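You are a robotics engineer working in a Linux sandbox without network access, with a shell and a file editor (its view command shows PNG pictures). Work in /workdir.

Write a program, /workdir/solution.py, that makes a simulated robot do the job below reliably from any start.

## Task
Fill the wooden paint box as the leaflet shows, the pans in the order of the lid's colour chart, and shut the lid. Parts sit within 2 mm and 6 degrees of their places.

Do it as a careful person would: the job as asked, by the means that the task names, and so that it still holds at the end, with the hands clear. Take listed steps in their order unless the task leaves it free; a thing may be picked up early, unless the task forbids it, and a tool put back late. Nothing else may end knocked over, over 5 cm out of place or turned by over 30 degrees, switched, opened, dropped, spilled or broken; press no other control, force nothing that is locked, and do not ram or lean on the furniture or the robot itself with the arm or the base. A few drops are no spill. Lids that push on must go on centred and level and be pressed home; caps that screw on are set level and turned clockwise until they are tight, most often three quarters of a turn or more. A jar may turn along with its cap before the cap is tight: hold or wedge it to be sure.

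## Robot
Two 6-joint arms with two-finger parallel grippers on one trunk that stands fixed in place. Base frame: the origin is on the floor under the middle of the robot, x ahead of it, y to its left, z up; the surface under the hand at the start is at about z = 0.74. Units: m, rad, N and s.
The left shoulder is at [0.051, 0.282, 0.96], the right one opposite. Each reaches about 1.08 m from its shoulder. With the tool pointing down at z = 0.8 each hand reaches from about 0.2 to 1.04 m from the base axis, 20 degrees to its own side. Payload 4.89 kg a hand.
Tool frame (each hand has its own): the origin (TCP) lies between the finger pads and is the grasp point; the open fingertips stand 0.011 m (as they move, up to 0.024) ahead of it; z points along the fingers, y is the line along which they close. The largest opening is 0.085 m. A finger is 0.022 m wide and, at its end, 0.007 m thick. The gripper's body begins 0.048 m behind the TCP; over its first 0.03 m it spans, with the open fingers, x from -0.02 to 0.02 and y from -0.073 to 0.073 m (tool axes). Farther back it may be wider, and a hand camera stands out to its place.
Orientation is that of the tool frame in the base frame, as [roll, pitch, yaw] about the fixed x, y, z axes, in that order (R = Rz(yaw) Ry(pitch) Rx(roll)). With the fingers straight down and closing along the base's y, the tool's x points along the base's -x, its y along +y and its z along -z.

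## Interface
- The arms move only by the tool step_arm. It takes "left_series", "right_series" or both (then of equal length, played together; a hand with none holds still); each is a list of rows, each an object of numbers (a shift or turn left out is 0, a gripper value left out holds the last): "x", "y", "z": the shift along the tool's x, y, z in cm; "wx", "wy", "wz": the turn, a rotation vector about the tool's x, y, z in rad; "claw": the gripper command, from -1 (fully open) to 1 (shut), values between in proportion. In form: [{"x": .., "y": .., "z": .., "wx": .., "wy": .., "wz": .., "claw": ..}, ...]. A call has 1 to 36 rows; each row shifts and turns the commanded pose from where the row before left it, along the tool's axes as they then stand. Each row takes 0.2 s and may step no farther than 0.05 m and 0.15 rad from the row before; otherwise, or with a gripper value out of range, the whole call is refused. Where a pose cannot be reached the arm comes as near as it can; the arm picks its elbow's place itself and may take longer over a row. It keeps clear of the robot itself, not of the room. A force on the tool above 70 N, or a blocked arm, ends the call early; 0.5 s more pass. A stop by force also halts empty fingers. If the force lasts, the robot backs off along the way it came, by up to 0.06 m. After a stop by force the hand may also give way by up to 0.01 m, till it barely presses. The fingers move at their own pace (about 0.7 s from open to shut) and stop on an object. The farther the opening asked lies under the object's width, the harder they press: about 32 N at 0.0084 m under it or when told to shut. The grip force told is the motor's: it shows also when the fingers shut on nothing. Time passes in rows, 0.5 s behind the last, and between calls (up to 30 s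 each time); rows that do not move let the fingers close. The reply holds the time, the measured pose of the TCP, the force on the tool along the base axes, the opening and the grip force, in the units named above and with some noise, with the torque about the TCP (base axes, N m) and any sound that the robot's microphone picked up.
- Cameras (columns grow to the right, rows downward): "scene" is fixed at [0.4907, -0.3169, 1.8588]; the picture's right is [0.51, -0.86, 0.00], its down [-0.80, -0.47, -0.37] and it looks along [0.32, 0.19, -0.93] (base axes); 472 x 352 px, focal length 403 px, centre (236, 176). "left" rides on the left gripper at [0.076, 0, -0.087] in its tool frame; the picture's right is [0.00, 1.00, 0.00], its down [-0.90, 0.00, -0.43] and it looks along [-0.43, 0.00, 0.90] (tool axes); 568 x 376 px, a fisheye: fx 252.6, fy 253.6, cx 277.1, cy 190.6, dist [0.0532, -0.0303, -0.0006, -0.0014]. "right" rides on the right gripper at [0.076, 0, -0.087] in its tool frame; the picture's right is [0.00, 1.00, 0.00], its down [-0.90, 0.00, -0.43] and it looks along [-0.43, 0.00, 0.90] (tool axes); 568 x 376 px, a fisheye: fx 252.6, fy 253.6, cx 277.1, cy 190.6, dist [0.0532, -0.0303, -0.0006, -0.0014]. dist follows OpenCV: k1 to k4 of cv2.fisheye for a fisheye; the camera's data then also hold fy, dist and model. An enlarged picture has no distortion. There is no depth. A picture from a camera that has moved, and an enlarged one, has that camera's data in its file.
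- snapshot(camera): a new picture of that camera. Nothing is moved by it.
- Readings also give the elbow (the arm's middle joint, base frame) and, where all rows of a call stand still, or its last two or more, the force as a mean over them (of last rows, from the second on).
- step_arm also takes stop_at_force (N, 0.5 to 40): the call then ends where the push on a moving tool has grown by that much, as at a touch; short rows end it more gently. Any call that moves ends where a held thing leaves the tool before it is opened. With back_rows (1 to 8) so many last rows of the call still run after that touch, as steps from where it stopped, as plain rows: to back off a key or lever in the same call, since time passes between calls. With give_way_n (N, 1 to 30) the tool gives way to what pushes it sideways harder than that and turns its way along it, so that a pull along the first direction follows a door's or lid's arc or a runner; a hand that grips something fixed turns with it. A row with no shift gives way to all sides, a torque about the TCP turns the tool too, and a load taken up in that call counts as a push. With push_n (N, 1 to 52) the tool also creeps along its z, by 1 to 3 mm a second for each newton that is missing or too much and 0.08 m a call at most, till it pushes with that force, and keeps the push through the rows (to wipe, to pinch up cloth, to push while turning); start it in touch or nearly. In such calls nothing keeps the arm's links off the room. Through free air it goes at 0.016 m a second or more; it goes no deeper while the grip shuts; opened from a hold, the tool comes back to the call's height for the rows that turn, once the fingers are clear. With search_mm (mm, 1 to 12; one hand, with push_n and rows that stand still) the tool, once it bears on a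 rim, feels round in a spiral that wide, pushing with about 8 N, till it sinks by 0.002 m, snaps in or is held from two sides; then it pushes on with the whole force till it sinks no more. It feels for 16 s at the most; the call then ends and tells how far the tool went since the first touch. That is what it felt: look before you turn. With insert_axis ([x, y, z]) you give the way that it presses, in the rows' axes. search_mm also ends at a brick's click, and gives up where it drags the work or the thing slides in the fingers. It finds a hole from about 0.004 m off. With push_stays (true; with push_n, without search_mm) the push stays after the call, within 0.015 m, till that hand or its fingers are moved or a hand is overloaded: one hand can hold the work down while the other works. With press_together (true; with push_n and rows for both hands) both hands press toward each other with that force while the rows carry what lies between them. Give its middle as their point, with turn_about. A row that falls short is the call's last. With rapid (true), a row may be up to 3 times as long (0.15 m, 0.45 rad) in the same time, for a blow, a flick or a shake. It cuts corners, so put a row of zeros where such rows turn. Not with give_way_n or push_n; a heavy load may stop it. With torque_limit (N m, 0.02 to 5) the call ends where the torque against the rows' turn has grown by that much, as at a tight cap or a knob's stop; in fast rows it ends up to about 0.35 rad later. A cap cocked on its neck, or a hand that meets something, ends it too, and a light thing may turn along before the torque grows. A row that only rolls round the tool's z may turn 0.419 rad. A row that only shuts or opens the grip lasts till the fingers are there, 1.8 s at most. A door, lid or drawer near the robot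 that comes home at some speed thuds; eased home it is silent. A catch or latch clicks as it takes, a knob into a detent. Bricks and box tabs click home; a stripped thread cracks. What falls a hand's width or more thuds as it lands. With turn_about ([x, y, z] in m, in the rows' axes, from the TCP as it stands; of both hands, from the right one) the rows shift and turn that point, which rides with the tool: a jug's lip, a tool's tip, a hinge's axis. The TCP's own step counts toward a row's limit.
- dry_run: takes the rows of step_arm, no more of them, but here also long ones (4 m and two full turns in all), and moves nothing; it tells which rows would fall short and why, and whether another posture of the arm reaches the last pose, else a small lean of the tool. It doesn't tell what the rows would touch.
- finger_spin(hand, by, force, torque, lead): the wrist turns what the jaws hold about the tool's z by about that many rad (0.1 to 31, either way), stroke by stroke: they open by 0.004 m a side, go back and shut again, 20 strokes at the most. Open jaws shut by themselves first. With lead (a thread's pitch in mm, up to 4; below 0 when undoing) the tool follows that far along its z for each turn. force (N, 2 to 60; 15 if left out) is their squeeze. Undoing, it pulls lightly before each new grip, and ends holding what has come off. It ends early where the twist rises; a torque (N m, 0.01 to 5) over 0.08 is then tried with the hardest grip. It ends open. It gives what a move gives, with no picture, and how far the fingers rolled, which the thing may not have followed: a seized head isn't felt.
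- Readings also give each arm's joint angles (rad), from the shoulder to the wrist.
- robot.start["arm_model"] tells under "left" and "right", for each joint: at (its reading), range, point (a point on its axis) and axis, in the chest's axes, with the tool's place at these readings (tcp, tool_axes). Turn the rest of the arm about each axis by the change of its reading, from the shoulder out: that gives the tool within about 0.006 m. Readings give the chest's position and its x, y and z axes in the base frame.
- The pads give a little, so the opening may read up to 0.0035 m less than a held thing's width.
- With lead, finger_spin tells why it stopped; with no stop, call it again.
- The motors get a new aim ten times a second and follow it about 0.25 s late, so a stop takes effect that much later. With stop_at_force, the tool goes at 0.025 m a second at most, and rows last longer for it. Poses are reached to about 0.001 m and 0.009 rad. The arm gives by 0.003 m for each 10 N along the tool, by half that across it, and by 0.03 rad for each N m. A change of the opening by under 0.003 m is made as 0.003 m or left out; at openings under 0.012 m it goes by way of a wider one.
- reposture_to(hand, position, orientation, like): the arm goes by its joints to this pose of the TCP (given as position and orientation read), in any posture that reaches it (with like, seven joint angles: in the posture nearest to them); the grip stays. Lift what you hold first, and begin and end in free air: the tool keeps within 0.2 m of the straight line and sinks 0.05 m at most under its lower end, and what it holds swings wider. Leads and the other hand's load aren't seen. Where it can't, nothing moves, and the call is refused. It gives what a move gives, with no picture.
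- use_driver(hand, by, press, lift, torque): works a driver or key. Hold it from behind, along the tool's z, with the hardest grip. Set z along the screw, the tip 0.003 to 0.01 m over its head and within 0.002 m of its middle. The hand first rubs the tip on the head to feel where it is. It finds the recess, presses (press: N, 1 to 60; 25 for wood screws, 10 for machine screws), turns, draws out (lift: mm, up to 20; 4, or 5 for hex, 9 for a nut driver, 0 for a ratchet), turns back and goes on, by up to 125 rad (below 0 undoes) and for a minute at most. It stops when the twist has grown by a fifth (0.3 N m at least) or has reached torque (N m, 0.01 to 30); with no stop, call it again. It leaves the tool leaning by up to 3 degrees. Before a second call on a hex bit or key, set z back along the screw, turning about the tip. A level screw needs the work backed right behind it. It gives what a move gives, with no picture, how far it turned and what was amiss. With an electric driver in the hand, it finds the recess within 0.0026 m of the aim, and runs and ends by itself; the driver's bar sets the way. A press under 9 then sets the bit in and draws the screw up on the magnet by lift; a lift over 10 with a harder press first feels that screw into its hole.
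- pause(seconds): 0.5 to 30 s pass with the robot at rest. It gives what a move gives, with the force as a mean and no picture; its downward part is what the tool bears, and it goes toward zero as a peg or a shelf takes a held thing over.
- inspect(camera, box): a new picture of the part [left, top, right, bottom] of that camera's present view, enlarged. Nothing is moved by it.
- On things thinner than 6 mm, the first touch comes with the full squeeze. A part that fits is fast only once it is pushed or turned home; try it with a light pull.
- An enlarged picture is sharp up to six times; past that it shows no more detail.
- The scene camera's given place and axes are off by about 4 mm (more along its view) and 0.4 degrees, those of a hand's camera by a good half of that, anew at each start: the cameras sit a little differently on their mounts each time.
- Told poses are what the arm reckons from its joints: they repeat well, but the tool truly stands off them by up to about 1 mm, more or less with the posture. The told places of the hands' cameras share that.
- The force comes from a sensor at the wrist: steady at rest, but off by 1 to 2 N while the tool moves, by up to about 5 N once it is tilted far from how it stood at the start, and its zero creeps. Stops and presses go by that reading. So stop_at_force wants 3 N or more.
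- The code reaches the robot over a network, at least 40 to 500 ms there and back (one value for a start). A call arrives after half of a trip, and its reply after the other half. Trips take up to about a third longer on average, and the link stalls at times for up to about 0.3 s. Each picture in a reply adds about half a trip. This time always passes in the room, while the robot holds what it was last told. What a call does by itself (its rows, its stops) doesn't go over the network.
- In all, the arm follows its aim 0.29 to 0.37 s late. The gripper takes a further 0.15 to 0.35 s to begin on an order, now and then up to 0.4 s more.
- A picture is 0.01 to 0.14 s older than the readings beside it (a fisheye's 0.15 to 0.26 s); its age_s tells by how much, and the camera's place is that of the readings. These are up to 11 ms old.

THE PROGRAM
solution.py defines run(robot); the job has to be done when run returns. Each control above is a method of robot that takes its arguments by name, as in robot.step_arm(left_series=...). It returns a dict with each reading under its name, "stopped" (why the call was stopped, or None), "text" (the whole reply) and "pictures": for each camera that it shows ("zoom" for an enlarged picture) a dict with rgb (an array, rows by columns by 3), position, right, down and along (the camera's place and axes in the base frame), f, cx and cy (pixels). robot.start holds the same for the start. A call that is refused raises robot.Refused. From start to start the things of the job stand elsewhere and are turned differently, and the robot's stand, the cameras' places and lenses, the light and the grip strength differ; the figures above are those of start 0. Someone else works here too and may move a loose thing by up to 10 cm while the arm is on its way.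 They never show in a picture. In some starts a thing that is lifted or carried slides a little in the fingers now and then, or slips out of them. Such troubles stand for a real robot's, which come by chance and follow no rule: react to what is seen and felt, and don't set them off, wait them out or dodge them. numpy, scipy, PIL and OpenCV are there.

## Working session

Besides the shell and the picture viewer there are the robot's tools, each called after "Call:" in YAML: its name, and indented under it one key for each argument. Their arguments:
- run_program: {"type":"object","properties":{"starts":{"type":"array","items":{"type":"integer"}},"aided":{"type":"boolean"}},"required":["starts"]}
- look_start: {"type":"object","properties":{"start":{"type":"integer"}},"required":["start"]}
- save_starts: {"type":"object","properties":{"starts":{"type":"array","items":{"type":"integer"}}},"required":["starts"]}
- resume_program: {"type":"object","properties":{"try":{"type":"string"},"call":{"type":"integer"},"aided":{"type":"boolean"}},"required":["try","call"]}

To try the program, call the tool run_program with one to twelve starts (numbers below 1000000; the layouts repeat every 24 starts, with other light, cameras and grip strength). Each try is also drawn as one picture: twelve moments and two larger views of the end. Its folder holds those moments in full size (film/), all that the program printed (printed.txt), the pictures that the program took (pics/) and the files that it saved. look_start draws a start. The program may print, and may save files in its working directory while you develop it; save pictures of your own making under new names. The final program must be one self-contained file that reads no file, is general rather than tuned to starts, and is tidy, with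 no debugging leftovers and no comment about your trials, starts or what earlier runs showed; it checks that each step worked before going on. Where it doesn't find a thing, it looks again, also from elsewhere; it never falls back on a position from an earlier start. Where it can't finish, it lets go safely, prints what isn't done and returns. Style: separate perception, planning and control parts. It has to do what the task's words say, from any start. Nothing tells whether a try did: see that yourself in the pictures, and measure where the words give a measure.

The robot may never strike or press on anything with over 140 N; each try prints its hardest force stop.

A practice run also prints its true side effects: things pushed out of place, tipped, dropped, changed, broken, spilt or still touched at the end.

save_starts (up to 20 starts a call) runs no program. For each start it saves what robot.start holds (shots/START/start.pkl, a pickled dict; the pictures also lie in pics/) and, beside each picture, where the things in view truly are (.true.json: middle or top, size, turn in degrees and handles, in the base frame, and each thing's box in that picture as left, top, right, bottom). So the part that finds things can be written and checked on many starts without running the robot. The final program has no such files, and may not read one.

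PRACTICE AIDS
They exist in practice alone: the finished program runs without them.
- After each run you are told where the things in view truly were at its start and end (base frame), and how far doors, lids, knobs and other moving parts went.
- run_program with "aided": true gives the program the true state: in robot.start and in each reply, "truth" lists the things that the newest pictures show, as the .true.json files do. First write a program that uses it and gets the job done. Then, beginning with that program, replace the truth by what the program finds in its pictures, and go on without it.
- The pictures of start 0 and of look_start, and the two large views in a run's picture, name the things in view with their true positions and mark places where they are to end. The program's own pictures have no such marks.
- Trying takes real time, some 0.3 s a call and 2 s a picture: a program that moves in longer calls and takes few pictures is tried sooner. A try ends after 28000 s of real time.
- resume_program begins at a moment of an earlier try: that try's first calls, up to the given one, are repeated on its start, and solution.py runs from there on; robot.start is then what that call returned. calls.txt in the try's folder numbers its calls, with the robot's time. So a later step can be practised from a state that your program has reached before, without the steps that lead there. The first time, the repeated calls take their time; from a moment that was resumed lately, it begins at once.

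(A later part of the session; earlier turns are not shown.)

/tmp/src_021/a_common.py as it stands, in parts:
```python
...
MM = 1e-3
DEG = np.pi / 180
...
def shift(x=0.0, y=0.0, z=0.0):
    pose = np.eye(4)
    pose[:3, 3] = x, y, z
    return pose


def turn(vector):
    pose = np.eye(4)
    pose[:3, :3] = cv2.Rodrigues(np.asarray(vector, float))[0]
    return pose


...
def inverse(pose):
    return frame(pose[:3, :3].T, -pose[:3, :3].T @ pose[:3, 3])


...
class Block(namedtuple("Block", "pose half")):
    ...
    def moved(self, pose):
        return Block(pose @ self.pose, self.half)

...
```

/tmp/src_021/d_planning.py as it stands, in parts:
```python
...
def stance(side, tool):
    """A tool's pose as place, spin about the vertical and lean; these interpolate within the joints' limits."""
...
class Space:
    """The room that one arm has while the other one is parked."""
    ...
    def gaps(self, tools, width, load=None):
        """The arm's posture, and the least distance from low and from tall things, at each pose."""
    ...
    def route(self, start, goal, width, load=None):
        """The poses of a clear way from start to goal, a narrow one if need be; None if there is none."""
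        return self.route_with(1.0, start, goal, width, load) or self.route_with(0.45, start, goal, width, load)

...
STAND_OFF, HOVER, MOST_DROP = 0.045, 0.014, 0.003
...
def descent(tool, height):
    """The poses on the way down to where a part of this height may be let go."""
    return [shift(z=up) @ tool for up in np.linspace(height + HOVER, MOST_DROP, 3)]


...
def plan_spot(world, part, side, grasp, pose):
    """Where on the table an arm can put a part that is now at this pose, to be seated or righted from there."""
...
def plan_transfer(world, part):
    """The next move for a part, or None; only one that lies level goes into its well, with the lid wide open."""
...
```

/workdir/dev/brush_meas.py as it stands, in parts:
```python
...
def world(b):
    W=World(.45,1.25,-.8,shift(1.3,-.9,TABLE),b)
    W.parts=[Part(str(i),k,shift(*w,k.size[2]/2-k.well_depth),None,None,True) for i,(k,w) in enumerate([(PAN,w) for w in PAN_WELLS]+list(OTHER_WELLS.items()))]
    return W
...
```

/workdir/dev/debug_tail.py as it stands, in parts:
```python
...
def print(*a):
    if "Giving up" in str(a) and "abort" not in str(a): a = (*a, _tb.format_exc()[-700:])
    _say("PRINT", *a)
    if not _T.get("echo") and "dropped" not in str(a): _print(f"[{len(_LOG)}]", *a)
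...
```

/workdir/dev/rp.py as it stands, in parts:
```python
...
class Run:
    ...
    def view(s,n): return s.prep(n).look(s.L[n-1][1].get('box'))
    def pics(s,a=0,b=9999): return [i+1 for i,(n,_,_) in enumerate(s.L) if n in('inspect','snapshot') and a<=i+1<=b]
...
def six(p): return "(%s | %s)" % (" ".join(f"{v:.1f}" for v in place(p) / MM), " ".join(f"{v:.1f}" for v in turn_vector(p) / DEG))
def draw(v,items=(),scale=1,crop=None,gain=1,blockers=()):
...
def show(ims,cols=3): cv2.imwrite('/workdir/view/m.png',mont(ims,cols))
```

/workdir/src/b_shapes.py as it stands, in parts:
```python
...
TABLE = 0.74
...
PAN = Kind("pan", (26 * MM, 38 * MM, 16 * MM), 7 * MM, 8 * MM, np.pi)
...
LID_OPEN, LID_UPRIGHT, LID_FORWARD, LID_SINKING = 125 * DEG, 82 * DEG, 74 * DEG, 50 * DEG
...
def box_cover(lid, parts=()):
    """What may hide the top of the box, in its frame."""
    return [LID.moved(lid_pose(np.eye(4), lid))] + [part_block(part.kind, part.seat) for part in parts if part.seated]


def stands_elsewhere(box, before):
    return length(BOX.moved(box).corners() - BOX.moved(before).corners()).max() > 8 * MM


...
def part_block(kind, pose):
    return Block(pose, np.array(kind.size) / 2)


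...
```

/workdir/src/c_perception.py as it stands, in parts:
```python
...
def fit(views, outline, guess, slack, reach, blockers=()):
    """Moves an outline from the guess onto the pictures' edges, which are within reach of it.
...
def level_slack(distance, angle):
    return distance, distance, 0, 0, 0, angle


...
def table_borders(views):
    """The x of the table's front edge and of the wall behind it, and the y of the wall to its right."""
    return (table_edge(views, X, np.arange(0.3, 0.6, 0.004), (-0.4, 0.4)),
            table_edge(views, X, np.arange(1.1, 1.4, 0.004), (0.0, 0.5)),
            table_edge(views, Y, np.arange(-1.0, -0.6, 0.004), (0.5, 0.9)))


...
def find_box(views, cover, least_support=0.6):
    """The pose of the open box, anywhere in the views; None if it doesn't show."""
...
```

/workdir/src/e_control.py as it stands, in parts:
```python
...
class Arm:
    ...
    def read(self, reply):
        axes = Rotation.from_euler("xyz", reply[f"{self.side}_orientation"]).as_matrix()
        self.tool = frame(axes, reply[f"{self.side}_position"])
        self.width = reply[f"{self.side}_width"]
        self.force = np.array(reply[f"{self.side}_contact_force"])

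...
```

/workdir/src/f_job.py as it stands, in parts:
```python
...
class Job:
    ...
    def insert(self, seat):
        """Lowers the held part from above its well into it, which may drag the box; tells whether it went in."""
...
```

```bash
cd /workdir; cat src/d_planning.py
```

```text
# ----------------------------------------------------------------------------
# Planning
# ----------------------------------------------------------------------------

# --- The arms ---

UPPER_ARM, FOREARM, WRIST_ASIDE, WRIST_AHEAD, WRIST_TO_TCP = 0.425, 0.392, 0.134, 0.1, 0.242
LEAST_BEND, MOST_BEND, MOST_ROLL = 0.2, 2.65, 2.95

# bend: the elbow's angle; roll: the last joint's; links: the middles of balls that cover forearm and wrist.
Posture = namedtuple("Posture", "reached bend roll links")
LINK_RADIUS = 0.047


def shoulder(side):
    return np.array([0.06, 0.42 * SIDES[side], 0.96])


def parked(side):
    return shift(0.4, 0.42 * SIDES[side], 1.0) @ DOWN


def outward(side, point):
    """The level direction from an arm's base to a point."""
    return unit((point - shoulder(side)) * [1, 1, 0])


def posture(side, tools):
    """How an arm stands, elbow up and wrist outward, at each of the tool's poses."""
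    pointing = tools[:, :3, 2]
    wrist = place(tools) - WRIST_TO_TCP * pointing
    x, y, _ = (wrist - shoulder(side)).T
    bearing = np.arctan2(y, x) + SIDES[side] * np.arcsin(np.minimum(WRIST_ASIDE / np.hypot(x, y), 1))
    leftward = np.column_stack([-np.sin(bearing), np.cos(bearing), 0 * bearing])
    ahead = unit(np.cross(pointing, leftward))
    aside = SIDES[side] * leftward
    corner = wrist - WRIST_AHEAD * ahead
    end = corner + WRIST_ASIDE * aside
    span = length(end - shoulder(side))
    bend = np.arccos(np.clip((span ** 2 - UPPER_ARM ** 2 - FOREARM ** 2) / (2 * UPPER_ARM * FOREARM), -1, 1))
    rise = np.arctan2(FOREARM * np.sin(bend), UPPER_ARM + FOREARM * np.cos(bend))[:, None]
    straight = unit(end - shoulder(side))
    elbow = shoulder(side) + UPPER_ARM * (np.cos(rise) * straight + np.sin(rise) * np.cross(straight, leftward))
    roll = np.arctan2((tools[:, :3, 1] * ahead).sum(axis=1), -(tools[:, :3, 0] * ahead).sum(axis=1))
    rods = [(elbow, end, 12), (end + 0.025 * aside, corner, 6), (corner - 0.025 * ahead, wrist, 5),
            (wrist - 0.02 * pointing, wrist + 0.07 * pointing, 4)]
    links = np.concatenate([np.linspace(a, b, count, axis=1) for a, b, count in rods], axis=1)
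    return Posture((bend > LEAST_BEND) & (bend < MOST_BEND) & (np.abs(roll) < MOST_ROLL), bend, roll, links)


def stance(side, tool):
    """A tool's pose as place, spin about the vertical and lean; these interpolate within the joints' limits."""
    pointing = tool[:3, 2]
    lean = unit(np.cross(-Z, pointing)) * np.arccos(np.clip(-pointing[2], -1, 1))
    x, y, _ = outward(side, place(tool))
    straight = np.arctan2(y, x) + 0.2 * SIDES[side]
    spin = straight + wrap(heading(turn(-lean) @ tool @ DOWN) - straight)
    if abs(spin - straight) > 2 and (spin - straight) * posture(side, tool[None]).roll[0] > 0:
        spin -= np.sign(spin - straight) * 2 * np.pi
    return np.r_[place(tool), spin, lean[:2]]


def tools_at(stances):
    leans = Rotation.from_rotvec(np.column_stack([stances[:, 4:], np.zeros(len(stances))]))
    tools = np.tile(np.eye(4), (len(stances), 1, 1))
    tools[:, :3, :3] = (leans * Rotation.from_rotvec(stances[:, 3:4] * Z)).as_matrix() @ DOWN[:3, :3]
    tools[:, :3, 3] = stances[:, :3]
    return tools


def between(start, end, step, turn_step):
    """The tool's poses after the first stance up to the second, no farther apart than the steps."""
    way = end - start
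    count = int(max(length(way[:3]) / step, (abs(way[3]) + length(way[4:])) / turn_step)) + 1
    return tools_at(np.linspace(start, end, count + 1)[1:])


def surface_points(block, spacing):
    """Points along the edges of a block."""
    steps = [np.linspace(-1, 1, int(2 * half / spacing) + 2) for half in block.half]
    grid = np.array(list(itertools.product(*steps)))
    return apply(block.pose, grid[(np.abs(grid) == 1).sum(axis=1) >= 2] * block.half)


@functools.lru_cache(maxsize=None)
def hand_points(millimetres):
    return np.vstack([surface_points(block, 9 * MM if place(block.pose)[2] > -0.015 else 25 * MM)
                      for block in hand_blocks(millimetres * MM)])


# --- Free space ---

class Space:
    """The room that one arm has while the other one is parked."""

    FAR = 0.04
    LOW_GAP, TALL_GAP = 1.5 * MM, 4 * MM
    LOW_TRANSIT, TALL_TRANSIT = 12 * MM, 22 * MM

    def __init__(self, world, side, without=None, lid=True):
        self.side, self.box, self.front = side, world.box, world.front
        other = -SIDES[side]
        self.low = world.part_blocks(without) + [
            BOX.moved(shift(z=-MM) @ world.box), Block.spanning((0, 2), (-2, 2), (0, TABLE - MM))]
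        self.tall = world.tall_blocks()[0 if lid else 1:] + [
            Block.spanning((world.back - 0.01, 3), (-2, 2), (0, 2)),
            Block.spanning((0, 2), (-2, world.right + 0.01), (0, 2)),
            Block.spanning((-0.2, 0.47), (0.33 * other, 0.62 * other), (0.96, 1.4))]

    def gaps(self, tools, width, load=None):
        """The arm's posture, and the least distance from low and from tall things, at each pose."""
        arm = posture(self.side, tools)
        points = hand_points(round(width / MM))
        if load is not None:
            points = np.vstack([points, surface_points(load, 12 * MM)])
        cloud = points @ tools[:, :3, :3].transpose(0, 2, 1) + place(tools)[:, None]

        def nearest(blocks):
            gap = np.full(len(tools), self.FAR)
            for block in blocks:
                extent = np.abs(block.pose[:3, :3]) @ block.half + self.FAR
                close = np.nonzero(block.distance(place(tools)) < 0.19)[0]
                rows, columns = np.nonzero((np.abs(cloud[close] - place(block.pose)) < extent).all(axis=-1))
                np.minimum.at(gap, close[rows], block.distance(cloud[close[rows], columns]))
            return gap

        links = [block.distance(arm.links) for block in self.tall] + [arm.links[..., 2] - BOX_TOP]
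        return arm, nearest(self.low), np.minimum(nearest(self.tall), np.min(links, axis=(0, 2)) - LINK_RADIUS)

    def cost(self, tools, width, load=None):
        """How awkward these poses are for the arm; infinite if it can't take them all."""
        tools = np.array(tools)
        if not posture(self.side, tools).reached.all():
            return np.inf
        arm, low, tall = self.gaps(tools, width, load)
        if low.min() < self.LOW_GAP or tall.min() < self.TALL_GAP:
            return np.inf
        return 25 * max(0.6 - arm.bend.min(), 0) ** 2 + 80 * max(0.02 - tall.min(), 0) + 0.1 * np.abs(arm.roll).max()

    def just_allows(self, tools, width):
        """Tells whether the arm can take these poses, if with less room to spare than a plan leaves."""
        arm, low, tall = self.gaps(np.array(tools), width)
        return arm.bend.min() > LEAST_BEND / 2 and low.min() > -0.5 * MM and tall.min() > MM

    def waypoints(self, start, goal):
        """Stances that a route may pass: round the box, and near and above both of its ends."""
        ends = np.array([start, goal])
        places = [apply(self.box, [x, y, 0]) for x in (-0.24, 0, 0.24) for y in (-0.14, -0.02, 0.13, 0.31)]
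        places += [end[:3] - back * outward(self.side, end[:3]) for end in ends for back in (0, 0.12, 0.25)]
        places = np.unique([(max(x, self.front + inset), y, 0) for x, y, _ in places for inset in (0.04, 0.09)], axis=0)
        found = [start, goal]
        for end, tool in zip(ends, tools_at(ends)):
            found += [end + np.r_[move, 0, 0, 0] for move in (0.03 * Z, -0.05 * tool[:3, 2], -0.12 * tool[:3, 2])]
            found += [end + np.r_[s * 0.07 * self.box[:3, i], 0, 0, 0] for i in (0, 1) for s in (-1, 1)]
        for point, height in itertools.product(places, (0.83, 1.0)):
            share = length(point[:2] - start[:2]) / (length(point[:2] - ends[:, :2]).sum() + 1e-9)
            away = np.cross(outward(self.side, point), Z)[:2]
            for spin in {round(start[3] + part * (goal[3] - start[3]), 1) for part in (share, round(share))}:
                options = np.array([np.r_[point[:2], height, spin, lean * away] for lean in (0, 0.25, 0.5)])
                found += list(options[posture(self.side, tools_at(options)).bend > 0.55][:1])
        return np.array(found)

    def route(self, start, goal, width, load=None):
        """The poses of a clear way from start to goal, a narrow one if need be; None if there is none."""
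        return self.route_with(1.0, start, goal, width, load) or self.route_with(0.45, start, goal, width, load)

    def route_with(self, share, start, goal, width, load):
        """A way that leaves this share of the usual room. A load keeps low, and away from the table's edge."""
        nodes = self.waypoints(stance(self.side, start), stance(self.side, goal))
        _, low_ends, tall_ends = self.gaps(np.array([start, goal]), width, load)

        def roomy(tools):
            arm, low, tall = self.gaps(tools, width, load)
            ease = 0.15 * length(place(tools)[:, None] - np.array([place(start), place(goal)])) - 2 * MM
            return ((arm.bend > 0.8 * LEAST_BEND) & (arm.bend < MOST_BEND) & (np.abs(arm.roll) < MOST_ROLL + 0.05)
                    & (low >= np.minimum((low_ends + ease).min(axis=1), share * self.LOW_TRANSIT))
                    & (tall >= np.minimum((tall_ends + ease).min(axis=1), share * self.TALL_TRANSIT)))

        nodes = np.vstack([nodes[:2], nodes[2:][roomy(tools_at(nodes[2:]))]])
        apart = nodes[:, None] - nodes
        costs = length(apart[..., :3]) + 0.03 * length(apart[..., 3:]) + 0.01
        if load is not None:
            brink = np.interp(nodes[:, 0] - self.front, (0.02, 0.04, 0.09), (TABLE, 0.1, 0))
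            fall = np.maximum(nodes[:, 2] - 0.85, 0) + brink
            costs *= 1 + 12 * np.maximum(fall[:, None], fall)
        came_from, queue = {}, [(0.0, 0.0, 0, 0)]
        while queue and 1 not in came_from:
            _, spent, node, parent = heapq.heappop(queue)
            if node in came_from or not all(roomy(between(nodes[parent], nodes[node], step, 9 * step)).all()
                                            for step in (0.06, 0.015)):
                continue
            came_from[node] = parent
            for other in set(range(len(nodes))) - set(came_from):
                total = spent + costs[node, other]
                heapq.heappush(queue, (total + costs[other, 1], total, other, node))
        if 1 not in came_from:
            return None
        poses, node = [], 1
        while node:
            leg = list(between(nodes[came_from[node]], nodes[node], 0.04 if load is None else 0.025, 0.14))
            poses, node = leg + leg[-1:] + poses, came_from[node]
        return poses


# --- Grasps ---

PAD_CORNER, PAD_FLAT = 5 * MM, 6 * MM
STAND_OFF, HOVER, MOST_DROP = 0.045, 0.014, 0.003

# tool: its pose in the part's frame; width: the part's between the pads; opening: the fingers' on the way in;
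# righting: whether the part is given a quarter turn before it is put down.
Grasp = namedtuple("Grasp", "tool width opening cost righting", defaults=[False])
# spot: where on the table the part is put down for a new grasp; None if it goes into its well.
Transfer = namedtuple("Transfer", "side grasp seat spot cost")


class Hold(namedtuple("Hold", "part grasp pose eye tool")):
    """A part in the fingers: its pose as it was seen from the eye, and the tool's as they shut on it."""

    def in_hand(self, rise=0.0):
        """The part's pose in the tool's frame, if things show to this arm so much higher than they are."""
        sight = self.eye - place(self.pose)
        off = inverse(self.tool) @ shift(*sight * rise / sight[2]) @ self.pose @ self.grasp.tool
        return shift(*place(off) * [1, 0, 1]) @ turn(turn_vector(off) * Y) @ inverse(self.grasp.tool)


def make_grasp(kind, spin, tilt, depth, play, cost=0.0):
    """A grasp from above; the tool is spun about the part's z and tilted about the line between the pads."""
    long, wide, high = kind.size
    width = wide if kind is CUP else wide * abs(np.cos(spin)) + long * abs(np.sin(spin))
    pivot = high / 2 - depth + PAD_CORNER + PAD_FLAT * abs(np.sin(tilt))
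    tool = shift(z=pivot) @ turn(spin * Z) @ turn(-tilt * Y) @ DOWN @ shift(z=PAD_CORNER - tip_reach(width))
    return Grasp(tool, width, width + 2 * play, cost + (tilt / (18 * DEG)) ** 2)


def holds(kind, depth):
    """How deep the fingers go, with how much play, and at what cost: the usual way and those for tight places."""
    return [(depth, 6 * MM, 0), (depth, 3 * MM, 1.2), (8.5 * MM if kind is BRUSH else 5.5 * MM, 3 * MM, 4)]


@functools.lru_cache(maxsize=None)
def seating_grasps(kind):
    """The grasps with which a part goes into its well, the handiest first."""
    spins = range(0, 360, 15 if kind is CUP else 180)
    return sorted((make_grasp(kind, spin * DEG, tilt * DEG, *hold) for spin in spins for tilt in range(-35, 36, 5)
                   for hold in holds(kind, kind.grip_depth)), key=lambda grasp: grasp.cost)


@functools.lru_cache(maxsize=None)
def fetching_grasps(kind):
    """The grasps with which a part can be fetched out of an awkward place, the handiest first."""
    grasps = []
    for spin in range(0, 360, {BRUSH: 180, CUP: 15}.get(kind, 5)):
        skew = 0 if kind is CUP else abs(wrap(spin, 90))
        tilts = (0, 10, 20, 30, 38, 45, 50) if spin % 15 == 0 else (45, 50)
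        grasps += [make_grasp(kind, spin * DEG, tilt * DEG, depth, play, cost + 3 * (skew > 0) + skew / 10)
                   for tilt in {*tilts, *np.negative(tilts)} for depth, play, cost in holds(kind, 11 * MM)]
    return sorted(grasps, key=lambda grasp: grasp.cost)


@functools.lru_cache(maxsize=None)
def righting_grasps(kind):
    """The grasps that take a tipped part slantwise over the edge between its top and the side that is to be up."""
    grasps = []
    slants = [(0, -45), (0, -50), (0, -55), (180, 45), (180, 40), (180, 35)]
    for (spin, tilt), (depth, play, cost) in itertools.product(slants, holds(kind, 12 * MM)[:2]):
        grasp = make_grasp(kind, spin * DEG, tilt * DEG, depth, play)
        aside = kind.size[0] / 2 - 11 * MM + PAD_CORNER + PAD_FLAT * np.cos(tilt * DEG)
        cost += abs(abs(tilt) - 45) / 20
        grasps.append(grasp._replace(tool=shift(aside) @ grasp.tool, cost=cost, righting=True))
    return sorted(grasps, key=lambda grasp: grasp.cost)


def as_put_down(kind, grasp):
    """The kind that a part so held is of when it is put down, and the grasp in its frame then."""
    if not grasp.righting:
        return kind, grasp
    return kind.righted, grasp._replace(tool=inverse(righted_frame(kind)) @ grasp.tool, righting=False)


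def approach(tool):
    """The poses on the way in to a grasp, from where the hand looks at the part."""
    return [tool @ shift(z=-back) for back in np.linspace(STAND_OFF, 0, 4)]


def lift(tool, kind, pose):
    """The poses on the way out with a part; out of a well it goes straight up."""
    up = shift(z=kind.well_depth + 0.012 if place(pose)[2] > BOX_TOP - 0.005 else 0.004) @ tool
    return [up @ shift(z=-back) for back in np.linspace(0, 0.04, 3)]


def descent(tool, height):
    """The poses on the way down to where a part of this height may be let go."""
    return [shift(z=up) @ tool for up in np.linspace(height + HOVER, MOST_DROP, 3)]


def pick_cost(space, kind, pose, grasp):
    tool = pose @ grasp.tool
    cost = space.cost(approach(tool), grasp.opening)
    if cost < np.inf:
        cost = max(cost, space.cost(lift(tool, kind, pose), grasp.width))
    return cost


def release_opening(width):
    return width + 7 * MM


def put_cost(space, kind, target, grasp):
    return space.cost(descent(target @ grasp.tool, kind.size[2]), release_opening(grasp.width))


def seats(part):
    """The poses in the box's frame that all put a part rightly into its well."""
    step = part.kind.period or 15 * DEG
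    return [part.seat @ turn(angle * Z) for angle in np.arange(0, 2 * np.pi - 1e-6, step)]


class Seating:
    """Tells for one part which seat suits a grasp best."""

    def __init__(self, world, part):
        self.kind, self.box, self.seats, self.costs = part.kind, world.box, seats(part), {}
        self.spaces = {side: Space(world, side, part) for side in SIDES}

    def cost(self, side, grasp, seat):
        key = side, (np.round(seat @ grasp.tool, 4) + 0.0).tobytes()
        if key not in self.costs:
            self.costs[key] = put_cost(self.spaces[side], self.kind, self.box @ seat, grasp)
        return self.costs[key]

    def transfer(self, side, grasp):
        seat = min(self.seats, key=lambda seat: self.cost(side, grasp, seat))
        return Transfer(side, grasp, seat, None, grasp.cost + self.cost(side, grasp, seat))


def mere_pick(side, grasp):
    return Transfer(side, grasp, None, None, grasp.cost)


def best_pick(world, part, pose, grasps, complete=mere_pick, most=np.inf):
    """The cheapest transfer that begins with one of the grasps at this pose; None if none costs less than most.

    complete makes a transfer of an arm and a grasp.
    """
    spaces, best = {side: Space(world, side, part) for side in SIDES}, None
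    for grasp, side in itertools.product(grasps, SIDES):
        if grasp.cost >= most:
            break
        across = (pose @ grasp.tool)[:3, 0]
        cost = 2 * sum(arm == side and tool[:3, 0] @ across > 0.95 for arm, tool in part.misses)
        cost += pick_cost(spaces[side], part.kind, pose, grasp)
        if cost + grasp.cost < most:
            transfer = complete(side, grasp)
            if cost + transfer.cost < most:
                best, most = transfer._replace(cost=cost + transfer.cost), cost + transfer.cost
    return best


def plan_seating(world, part):
    """How one arm can take a part from where it lies straight into its well; None if neither can."""
    return best_pick(world, part, part.pose, seating_grasps(part.kind), Seating(world, part).transfer)


def free_spots(world, part, near):
    """Places on the table with room all round for a part while the lid is open, the handiest first."""
    room = max(part.kind.size[:2]) / 2 + (0.05 if part.kind.righted else 0.035)
    spots = np.array([(x, y, TABLE + part.kind.size[2] / 2) for x in np.arange(world.front + 0.03 + room, 0.9, 0.03)
                      for y in np.arange(max(world.right + 0.28, -0.45), 0.42, 0.03)])
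    opened = replace(world, lid=LID_OPEN)
    for block in world.part_blocks(part) + [BOX.moved(world.box)]:
        spots = spots[block.distance(spots) > room]
    for block in opened.tall_blocks():
        spots = spots[np.minimum(block.distance(spots), block.distance(spots + 0.15 * Z)) > room + 0.04]
    return spots[np.argsort(length(spots - near) + 0.7 * length(spots - place(world.box)) + spots[:, 0])]


def plan_spot(world, part, side, grasp, pose):
    """Where on the table an arm can put a part that is now at this pose, to be seated or righted from there."""
    opened, space, fresh = replace(world, lid=LID_OPEN), Space(world, side, part), replace(part, misses=[])
    opened.parts = [other for other in world.parts if other.name != part.name]
    if part.kind.righted:
        grasps, complete = righting_grasps(part.kind), mere_pick
    else:
        grasps, complete = seating_grasps(part.kind), Seating(opened, fresh).transfer
    most = 2 + min(complete(arm, each).cost for arm in SIDES for each in grasps)
    for spot in free_spots(world, part, place(pose))[:150]:
        choices = []
        for angle in np.arange(-6, 6) * 30 * DEG:
            target = shift(*spot) @ turn((heading(pose) + angle) * Z)
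            spin = stance(side, target @ grasp.tool)[3] - stance(side, pose @ grasp.tool)[3]
            choices.append((put_cost(space, part.kind, target, grasp) + 0.1 * abs(spin), target))
        for cost, target in sorted(choices, key=lambda choice: choice[0])[:1 if part.kind is CUP else None]:
            if cost < 2 and best_pick(opened, fresh, target, grasps, complete, most):
                return target
    return None


def plan_fetch(world, part, grasps):
    """How one arm can take a part, with one of the grasps, to a handier place on the table; None if neither can."""
    fetch = best_pick(world, part, part.pose, grasps)
    if fetch is None:
        return None
    kind, grasp = as_put_down(part.kind, fetch.grasp)
    pose = part.pose @ fetch.grasp.tool @ inverse(grasp.tool)
    spot = plan_spot(world, replace(part, kind=kind), fetch.side, grasp, pose)
    return None if spot is None else fetch._replace(spot=spot)


def plan_transfer(world, part):
    """The next move for a part, or None; only one that lies level goes into its well, with the lid wide open."""
    if part.kind.righted:
        onward = plan_fetch(world, part, righting_grasps(part.kind))
    else:
        onward = world.lid > LID_OPEN - 10 * DEG and is_level(part.pose) and plan_seating(world, part)
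    return onward or plan_fetch(world, part, fetching_grasps(part.kind))


def lid_for(world, part):
    """The angle at which the lid has to stand so that a part can be taken handily; None if none helps."""
    best, most = None, np.inf
    for angle, trouble in ((LID_OPEN, 0), (LID_UPRIGHT, 8), (LID_FORWARD, 14)):
        transfer = plan_transfer(replace(world, lid=angle), part) if trouble < most else None
        if transfer and transfer.cost + trouble < most:
            best, most = angle, transfer.cost + trouble
    return best


def roomier_moves(world, part):
    """Short level moves that take a part away from the things around it and past them, the best first."""
    def crowding(move):
        return sum(1 / (abs(block.distance(place(part.pose) + move)) + 5 * MM) ** 2 for block in others)

    others = world.part_blocks(part) + world.tall_blocks() + [BOX.moved(world.box)]
    body = surface_points(part_block(part.kind, part.pose).grown(-2 * MM), 8 * MM)[:, None]
    moves = [apply(turn((heading(part.pose) + way * DEG) * Z), 0.03 * X) for way in range(0, 360, 90)]
    return [move for move in sorted(moves, key=crowding)
            if all(block.distance(body + np.linspace(0.2 * move, move, 5)).min() > 0 for block in others)]


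def plan_drag(world, part):
    """An arm, the pose at which its shut fingertips touch a hemmed-in part's top, and the move that frees it."""
    top = apply(part.pose, part.kind.size[2] / 2 * Z)
    for move, lean, ahead in itertools.product(roomier_moves(world, part), leans(15, 30, 45), (-4, -2, 0, 2)):
        spot = shift(*top + ahead * MM * unit(move)) @ turn(heading(part.pose) * Z) @ turn(lean)
        for quarters, side in itertools.product(range(4), SIDES):
            tool = spot @ turn(quarters * np.pi / 2 * Z) @ DOWN @ shift(z=-tip_reach(0))
            if Space(world, side, part).cost([*approach(tool), shift(*move) @ tool], 0) < 4:
                return side, tool, move
    return None


# --- The lid ---

LID_BITE, LID_PLAY = 10 * MM, 10 * MM

Swing = namedtuple("Swing", "side tools widths")


def cage(box, angle, along, lean, tilt, flipped):
    """The tool's pose and opening that take the lid's free edge loosely between the fingers.

    lean tips the tool about the hinge's direction, tilt about the line between its pads.
    """
    slant = angle - np.pi / 2 + lean
    edge = apply(lid_pose(np.eye(4), angle), [(along, -LID.half[1], z) for z in (0, 2 * LID.half[2])])
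    axes = turn(lean * X)
    across, up = axes[:3, 1], axes[:3, 2]
    level = (edge @ up).min() - LID_BITE - 0.7 * LID_PLAY * abs(np.tan(slant))
    cuts = np.r_[edge @ across, edge @ across - (edge @ up - level) * np.tan(slant)]
    width = np.ptp(cuts) + LID_PLAY
    height = level + PAD_CORNER + PAD_FLAT * abs(np.sin(tilt))
    pivot = along * X + (cuts.min() + cuts.max()) / 2 * across + height * up
    hold = turn(-tilt * Y) @ turn(flipped * np.pi * Z) @ DOWN @ shift(z=PAD_CORNER - tip_reach(min(width, WIDE_OPEN)))
    return box @ shift(*pivot) @ axes @ hold, width


def swing_for(world, side, angles, *hold):
    """A swing of the lid through these angles with one hold on it, and its cost."""
    tools, widths = zip(*(cage(world.box, angle, *hold) for angle in angles))
    swing = Swing(side, [tools[0] @ shift(z=-STAND_OFF), *tools, tools[-1] @ shift(z=-STAND_OFF)],
                  [widths[0], *widths, widths[-1]])
    if max(widths) > WIDE_OPEN or not posture(side, np.array(swing.tools)).reached.all():
        return swing, np.inf
    space, cost = Space(world, side, lid=False), 0.0
    for tool, width, angle in zip(swing.tools, swing.widths, [angles[0], *angles, angles[-1]]):
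        lid, points = LID.moved(lid_pose(world.box, angle)), hand_points(round(width / MM))
        body = apply(tool, points[points[:, 2] < -0.03])
        if lid.distance(body).min() < 8 * MM or lid.distance(posture(side, tool[None]).links).min() < 0.06:
            return swing, np.inf
        cost = max(cost, space.cost([tool], width))
    return swing, cost


def plan_swings(world, goal):
    """Ways to lead the lid to an angle, the best first. Near shut the fingers have to let it go."""
    found = []
    goal = min(goal + np.sign(goal - world.lid) * LID_PLAY / (4 * LID.half[1]), LID_OPEN)
    for side, along, lean, tilt, flipped in itertools.product(
            SIDES, (-0.085, -0.045, 0.045, 0.085), np.arange(-20, 31, 10) * DEG, np.arange(-30, 31, 15) * DEG, (0, 1)):
        last = max(goal, 45 * DEG - lean, 20 * DEG)
        hold = along, lean, tilt, flipped
        ends = [cage(world.box, angle, *hold)[0] for angle in (world.lid, last)]
        if last <= max(goal, LID_SINKING) and posture(side, np.array(ends)).reached.all():
            cost = swing_for(world, side, np.linspace(world.lid, last, 5), *hold)[1]
            slant = max(world.lid, last) - np.pi / 2 + lean
            cost += (tilt / (18 * DEG)) ** 2 + (slant / (35 * DEG)) ** 2 + 3 * (last - goal) + 5 * abs(along)
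            found.append((cost, side, last, hold))
    for cost, side, last, hold in sorted(found):
        if cost < np.inf:
            angles = np.linspace(world.lid, last, 2 + int(abs(world.lid - last) / (2.5 * DEG)))
            swing, cost = swing_for(world, side, angles, *hold)
            if cost < np.inf:
                yield swing


# --- Places to look from, and to press at ---

def survey_poses(side, leaflet):
    """Poses high above the table from which an arm's camera takes in its half of it."""
    depths = [(0.58, 0.0), (0.76, 0.1), (0.88, 0.35)]
    outer, inner = {"left": (0.32, 0.06), "right": (-0.42, -0.18)}[side]
    tools = [shift(x, y, 0.99) @ turn(-tilt * Y) @ DOWN
             for y, way in ((outer, depths), (inner, depths[::-1])) for x, tilt in way]
    return [tool for tool in tools if leaflet is None or leaflet_blocks(leaflet)[0].distance(place(tool)) > 0.06]


def table_cells(world):
    """Places all over the table at which the top of a loose part may be."""
    cells = np.array([(x, y, TABLE + 0.016) for x in np.arange(world.front + 0.03, world.back - 0.1, 0.02)
                      for y in np.arange(max(world.right + 0.05, -0.7), 0.6, 0.02)])
    for block in [BOX.moved(world.box), *leaflet_blocks(world.leaflet)]:
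        cells = cells[block.distance(cells) > 0.025]
    return cells


def aimed_poses(point, distance):
    """Poses of the tool that point at a spot from this distance, and how far each leans."""
    stances = np.array([np.r_[point, spin * DEG, lean[:2]] for lean in leans(15, 30, 45) for spin in range(0, 360, 45)])
    return tools_at(stances) @ shift(z=-distance), length(stances[:, 4:])


def handiest(world, tools, costs, width, arms):
    """Those of the poses that an arm can take, each with that arm; arms tells where each tool is now."""
    found = []
    for side, now in arms.items():
        arm, roll = posture(side, tools), posture(side, now[None]).roll
        total = (costs + 25 * np.maximum(0.6 - arm.bend, 0) ** 2 + 0.15 * np.abs(arm.roll - roll)
                 + 1.5 * length(place(tools) - place(now)))
        found += [(total[i], side, i) for i in np.nonzero(arm.reached & (total < np.inf))[0]]
    for _, side, i in sorted(found):
        _, low, tall = Space(world, side).gaps(tools[i:i + 1], width)
        if min(low[0], tall[0]) > 0.02:
            yield side, tools[i]


def plan_looks(world, points, arms, facing=Z):
    """Arms and poses from which a hand's camera sees points on a face turned that way, the best first."""
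    middle = points.mean(axis=0)
    tools, slants = (np.concatenate(column) for column in zip(*(aimed_poses(middle, far) for far in (0.12, 0.22))))
    eyes = place(tools @ hand_blocks(WIDE_OPEN)[-1].pose)
    squarely = unit(eyes - middle) @ facing
    costs = (slants / (25 * DEG)) ** 2 + 8 * (1 - squarely) + 5 * length(eyes - middle)
    for block in world.tall_blocks():
        costs[block.hides(eyes[:, None], points).any(axis=1) | (squarely < 0.58)] = np.inf
    return handiest(world, tools, costs, WIDE_OPEN, arms)


def plan_presses(world, point, arms):
    """Arms and poses from which the shut fingertips go straight down onto a point, the best first."""
    tools, slants = aimed_poses(point + 0.03 * Z, tip_reach(0))
    return handiest(world, tools, (slants / (20 * DEG)) ** 2, 0, arms)


def lowest_point(tool, width):
    return apply(tool, hand_points(round(width / MM)))[:, 2].min()
```

```bash
cd /workdir; export OMP_NUM_THREADS=1 OPENBLAS_NUM_THREADS=1; ls dev; cat > dev/t12.py <<'P'
import sys,re; sys.path.insert(0,'/workdir/dev')
from brush_meas import *
R=Run('026_start2016')
W=R.world(147)
print(six(W.box))
for l in R.trace:
    if 'distinct' in l:
        for m in re.finditer(r'(\w+ pan|wax block|water cup|brush) (\S+),(\S+),(\S+)@(\S+) q',l):
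            for p in W.parts:
                if p.name==m[1]: p.pose=shift(*(float(m[i])*MM for i in(2,3,4)))@turn(float(m[5])*DEG*Z)
W.leaflet=shift(1.007,-.39,TABLE)@turn(3*DEG*Z)
W.front,W.back,W.right=table_borders([R.view(n) for n in R.pics(0,29) if R.L[n-1][0]=='snapshot'])
print(W.front,W.back,W.right)
arm=R.arms['left'];arm.read([r for m,_,r in R.L[:162] if m=='step_arm'][-1])
part=W.parts[4];pose=part.pose
t=plan_transfer(W,part);print(t.side,t.cost,six(t.grasp.tool));part.pose=None
grasp=t.grasp
spot=plan_spot(W,part,'left',grasp,arm.tool@inverse(grasp.tool));print(six(spot))
hover=descent(spot@grasp.tool,.016)[0];load=part_block(PAN,inverse(grasp.tool))
S=Space(W,'left');a,lo,ta=S.gaps(np.array([arm.tool,hover]),grasp.width,load);print(a.bend,a.roll,lo,ta,stance('left',arm.tool),stance('left',hover))
print(S.route(arm.tool,hover,grasp.width,load) is None)
print([r for m,_,r in R.L[:162] if m=='step_arm'][-1]['left_joint angles'])
P
python dev/t12.py; t(){ echo "== $1"; awk -v a=$2 -v b=$3 '{n=substr($1,2)+0; if(n>=a&&n<=b)print}' runs/026_start$1/trace.txt | cut -c1-150; }; t 2027 206 232; t 2022 180 200
```

```text
alias_tail.py
brush_meas.py
build.sh
calls.py
core_tmp.py
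debug_tail.py
drop_tail.py
drops.sh
ed.py
fake_tail.py
final_look.py
lay.py
m1.py
m2.py
m3.py
m4.py
m5.py
mont.py
probe_lib.py
replay.py
room0.pkl
room1.pkl
room10.pkl
room11.pkl
room12.pkl
room13.pkl
room14.pkl
room15.pkl
room16.pkl
room17.pkl
room18.pkl
room19.pkl
room2.pkl
room20.pkl
room21.pkl
room22.pkl
room23.pkl
room3.pkl
room4.pkl
room5.pkl
room6.pkl
room7.pkl
room8.pkl
room9.pkl
rp.py
solution_021.py
solution_024.py
solution_025.py
special_tail.py
t1.py
t10.py
t11.py
t2.py
t3.py
t4.py
t5.py
t6.py
t7.py
t8.py
t9.py
(868.6 -14.0 762.0 | 0.0 0.0 19.4)
0.4520000000000001 1.2440000000000002 -0.6959999999999997
left 1.2326008415840914 (1.6 -0.0 23.4 | -179.8 0.0 7.9)
(626.0 4.0 748.0 | 0.0 0.0 139.6)
[0.14  1.593] [2.426 0.272] [0.021 0.031] [0.04 0.04] [ 0.877 -0.03   0.816 -2.799  0.034 -0.079] [ 0.625  0.005  0.801 -0.706 -0.057 -0.066]
True
[0.375, 1.396, 0.0, 0.131, 1.588, 1.632, -2.426]
== 2027
[206 538s] PRINT fake purple pan (-31.0 -62.0 0.0 | 0.0 0.0 0.0) 
[208 542s] HOVER
[209 542s] find_box False
[210 542s] find_box False
[211 542s] fit_box sup 0.57 0.39 (0.1 0.5 0.9 | 0.0 -0.0 -0.2) 679.1,-146.1,762.9@-79.6
[211 542s] fit_held sup 1.00 1.00 max 1.00 (0.1 0.0 -0.2 | -0.0 -0.3 -0.3)
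[213 547s] RELEASE off (-0.9 -0.0 -0.2 | 0.1 0.7 0.1) w 38.1 F [-0.1  0.7  0.4]
[216 551s] fit_box sup 0.54 0.50 None
[216 551s] SEARCH_BOX PRINT
[218 554s] find_box 745.4,-165.8,762.0@-79.7
[218 554s] PRINT Trying again: the box isn't where it was.
[221 557s] find_box False
[222 557s] find_box 745.0,-165.5,762.0@-79.6
[222 557s] fit_box sup 0.88 0.88 (-0.5 -0.1 0.3 | -0.0 -0.1 -0.0) 745.2,-165.3,762.3@-79.7
[222 557s] fit_seated yellow pan True sup 1.00 (-0.3 0.5 -0.0 | -0.0 -0.0 -0.3)
[222 557s] fit_seated orange pan True sup 1.00 (-0.5 0.3 -0.0 | -0.0 -0.0 -0.2)
[222 557s] fit_seated red pan True sup 1.00 (0.1 0.2 0.0 | -0.0 0.0 -0.2)
[222 557s] fit_seated pink pan True sup 1.00 (0.5 0.4 -0.0 | -0.0 0.0 0.4)
[224 560s] find_box False
[225 560s] find_box 745.3,-165.6,762.0@-79.6
[226 560s] distinct purple pan 732.3,-169.4,763.0@-79.7 q771
[226 560s] PICK purple pan right tilt 0 w38 o50 
[232 572s] HOVER
== 2022
[180 336s] PRINT fake blue pan (31.0 0.0 0.0 | 0.0 0.0 0.0) 
[182 339s] HOVER
[183 339s] find_box False
[184 339s] find_box False
[185 339s] fit_box sup 0.87 0.87 (-0.8 -0.2 -1.5 | 0.1 -0.1 0.1) 704.7,-47.0,760.5@152.7
[185 339s] fit_held sup 0.94 0.94 max 0.96 (-0.1 -0.0 0.3 | -0.0 -0.1 0.1)
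[187 345s] RELEASE off (0.9 -0.0 -0.2 | 0.0 0.1 0.3) w 38.0 F [0.2 0.3 0.6]
[190 348s] fit_box sup 0.82 0.82 (-0.5 0.3 -1.6 | 0.1 -0.1 -0.0) 704.5,-47.2,760.4@152.7
[190 348s] fit_seated blue pan True sup 1.00 (0.4 -0.2 0.0 | -0.0 0.0 -0.3)
[193 357s] find_box 736.5,-57.8,762.0@152.6
[193 357s] PRINT Trying again: the box has been moved.
[196 362s] find_box False
[197 362s] find_box 732.2,-60.8,762.0@152.4
[197 362s] fit_box sup 0.84 0.84 (-0.7 -0.6 -0.3 | 0.0 -0.0 -0.2) 732.4,-60.9,761.7@152.4
[197 362s] fit_seated yellow pan True sup 1.00 (-0.6 0.1 -0.0 | -0.0 -0.0 -0.1)
[197 362s] fit_seated orange pan True sup 1.00 (-0.3 0.4 -0.0 | -0.0 -0.0 -0.0)
[197 362s] fit_seated red pan True sup 1.00 (-0.4 -0.0 -0.0 | -0.0 -0.0 -0.3)
[197 362s] fit_seated pink pan True sup 1.00 (-0.2 0.5 -0.0 | -0.0 -0.0 -0.1)
[197 362s] fit_seated purple pan True sup 1.00 (0.7 -0.1 -0.0 | -0.0 0.0 -0.1)
[197 362s] fit_seated blue pan True sup 0.61 (0.8 3.7 -0.0 | -0.0 0.0 0.1)
[197 362s] SEARCH blue pan [ 0.82  -0.091  0.763]
[199 366s] distinct 
[199 366s] distinct None 791.6,-73.5,748.0@151.2 q1
```

```bash
cd /workdir; export OMP_NUM_THREADS=1 OPENBLAS_NUM_THREADS=1; cat > dev/t13.py <<'P'
import sys,re; sys.path.insert(0,'/workdir/dev')
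from brush_meas import *
ims=[]
for d in sorted(glob.glob('runs/026_*')):
    R=Run(os.path.basename(d))
    for k,l in enumerate(R.trace):
        m=re.match(r'\[(\d+) .*HOVER',l)
        if not m: continue
        n=int(m[1]);v=R.view(n);W=R.world(n);b=W.box
        cover=box_cover(LID_OPEN,W.parts)
        def f(g): return fit([v],box_outline,g,level_slack(.01,3*DEG),4*MM,[c.moved(g) for c in cover])
        t=f(b);b=t.pose
        riv=[f(b@shift(i*.031,j*.062)) for i in range(-3,4) for j in (-1,0,1) if i or j]
        r=max(riv,key=lambda x:x.support*(x.shown>.15))
        g=find_box([v],cover,0.3)
        print(d[-4:],n,'scene' if 'False' not in R.trace[k+1] else '-----','true %.2f/%.2f rival %.2f/%.2f'%(t.support,t.shown,r.support,r.shown),'none' if g is None else 'WRONG' if stands_elsewhere(g,b) else 'ok')
        if t.support<r.support+.08 or (d[-4:],n) in (('2027',208),('2022',182)): ims.append(draw(v,[(box_outline,b)],1,blockers=[c.moved(b) for c in cover]))
show(ims[:9])
P
python dev/t13.py
```

```text
2016 52 scene true 0.76/0.51 rival 0.52/0.41 ok
2016 81 scene true 0.93/0.77 rival 0.78/0.69 ok
2016 100 scene true 0.79/0.57 rival 0.54/0.45 ok
2016 117 scene true 0.86/0.74 rival 0.57/0.61 ok
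2016 135 scene true 0.79/0.71 rival 0.68/0.67 ok
2016 160 scene true 0.90/0.70 rival 0.53/0.64 ok
2018 59 ----- true 0.82/0.46 rival 0.66/0.20 ok
2018 81 ----- true 0.82/0.56 rival 0.61/0.44 ok
2018 98 scene true 0.81/0.49 rival 0.53/0.39 ok
2018 116 scene true 0.80/0.64 rival 0.59/0.53 ok
2018 132 scene true 0.79/0.69 rival 0.60/0.71 ok
2018 148 scene true 0.84/0.60 rival 0.54/0.60 ok
2018 168 scene true 0.84/0.64 rival 0.64/0.71 ok
2018 184 scene true 0.83/0.38 rival 0.69/0.20 ok
2018 200 scene true 0.85/0.42 rival 0.55/0.35 ok
2018 217 ----- true 0.74/0.55 rival 0.60/0.50 ok
2018 235 scene true 0.87/0.48 rival 0.60/0.59 ok
2018 251 scene true 0.77/0.42 rival 0.62/0.54 ok
2018 281 scene true 0.84/0.40 rival 0.55/0.50 ok
2018 297 scene true 0.71/0.27 rival 0.47/0.18 WRONG
2018 314 scene true 0.93/0.32 rival 0.76/0.35 ok
2020 69 scene true 0.77/0.47 rival 0.57/0.24 ok
2020 105 scene true 0.80/0.59 rival 0.55/0.48 ok
2020 134 scene true 0.37/0.66 rival 0.35/0.60 WRONG
2020 151 scene true 0.86/0.51 rival 0.52/0.43 ok
2020 170 scene true 0.83/0.74 rival 0.68/0.74 ok
2020 186 scene true 0.32/0.64 rival 0.29/0.54 WRONG
2020 203 ----- true 0.81/0.39 rival 0.62/0.19 ok
2020 220 scene true 0.71/0.47 rival 0.56/0.36 ok
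2020 238 scene true 0.84/0.60 rival 0.71/0.56 ok
2020 258 scene true 0.28/0.59 rival 0.27/0.50 WRONG
2020 276 ----- true 0.65/0.46 rival 0.67/0.42 ok
2020 307 scene true 0.74/0.52 rival 0.68/0.56 ok
2020 336 scene true 0.76/0.55 rival 0.69/0.56 ok
2020 366 scene true 0.80/0.55 rival 0.66/0.56 ok
2020 402 scene true 0.71/0.50 rival 0.49/0.40 ok
2020 419 scene true 0.78/0.46 rival 0.66/0.47 ok
2020 436 scene true 0.87/0.43 rival 0.56/0.49 ok
2020 452 scene true 0.57/0.37 rival 0.42/0.47 ok
2020 469 scene true 0.74/0.45 rival 0.76/0.36 ok
2022 40 ----- true 0.73/0.61 rival 0.71/0.50 ok
2022 59 scene true 0.86/0.72 rival 0.74/0.64 ok
2022 90 ----- true 0.88/0.67 rival 0.74/0.62 ok
2022 109 scene true 0.88/0.70 rival 0.71/0.68 ok
2022 126 ----- true 0.81/0.68 rival 0.51/0.68 ok
2022 145 ----- true 0.86/0.62 rival 0.54/0.52 ok
2022 165 ----- true 0.82/0.54 rival 0.50/0.38 ok
2022 182 ----- true 0.72/0.52 rival 0.68/0.52 ok
2022 214 scene true 0.82/0.48 rival 0.73/0.54 ok
2022 230 scene true 0.78/0.52 rival 0.77/0.53 ok
2022 246 ----- true 0.89/0.46 rival 0.84/0.40 ok
2022 265 scene true 0.83/0.55 rival 0.59/0.48 ok
2022 282 ----- true 0.88/0.47 rival 0.48/0.43 ok
2022 299 ----- true 0.86/0.30 rival 0.40/0.39 none
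2022 318 ----- true 0.76/0.35 rival 0.55/0.21 ok
2022 337 ----- true 0.70/0.32 rival 0.65/0.36 ok
2024 40 scene true 0.41/0.44 rival 0.44/0.39 WRONG
2024 57 ----- true 0.41/0.76 rival 0.28/0.79 WRONG
2024 77 ----- true 0.36/0.57 rival 0.44/0.18 WRONG
2024 94 ----- true 0.36/0.66 rival 0.35/0.25 WRONG
2024 125 scene true 0.36/0.75 rival 0.34/0.66 WRONG
2024 142 ----- true 0.37/0.65 rival 0.26/0.64 WRONG
2024 162 ----- true 0.32/0.71 rival 0.30/0.64 WRONG
2024 180 scene true 0.34/0.59 rival 0.33/0.55 WRONG
2024 197 scene true 0.39/0.65 rival 0.28/0.64 WRONG
2024 218 ----- true 0.32/0.54 rival 0.26/0.52 WRONG
2024 235 ----- true 0.39/0.64 rival 0.31/0.61 WRONG
2024 274 ----- true 0.87/0.39 rival 0.52/0.17 ok
2024 292 ----- true 0.35/0.62 rival 0.25/0.58 WRONG
2024 309 ----- true 0.30/0.55 rival 0.29/0.53 WRONG
2024 327 ----- true 0.33/0.47 rival 0.34/0.20 WRONG
2024 345 scene true 0.34/0.34 rival 0.39/0.18 WRONG
2024 362 ----- true 0.38/0.47 rival 0.39/0.32 WRONG
2027 118 scene true 0.79/0.48 rival 0.58/0.38 ok
2027 136 ----- true 0.96/0.67 rival 0.80/0.65 ok
2027 154 scene true 0.83/0.67 rival 0.70/0.59 ok
2027 173 ----- true 0.94/0.66 rival 0.71/0.67 ok
2027 191 scene true 0.76/0.67 rival 0.64/0.67 ok
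2027 208 ----- true 0.87/0.61 rival 0.67/0.63 ok
2027 232 scene true 0.86/0.72 rival 0.73/0.64 ok
2027 254 scene true 0.85/0.60 rival 0.70/0.61 ok
2027 285 scene true 0.78/0.42 rival 0.48/0.35 ok
2027 302 scene true 0.81/0.46 rival 0.50/0.38 ok
2027 318 scene true 0.81/0.50 rival 0.53/0.43 ok
2027 334 scene true 0.76/0.49 rival 0.60/0.57 ok
2027 350 scene true 0.78/0.42 rival 0.64/0.46 ok
2027 366 scene true 0.83/0.38 rival 0.48/0.42 ok
2027 383 scene true 0.89/0.42 rival 0.60/0.28 ok
2027 400 ----- true 0.91/0.40 rival 0.75/0.36 ok
```

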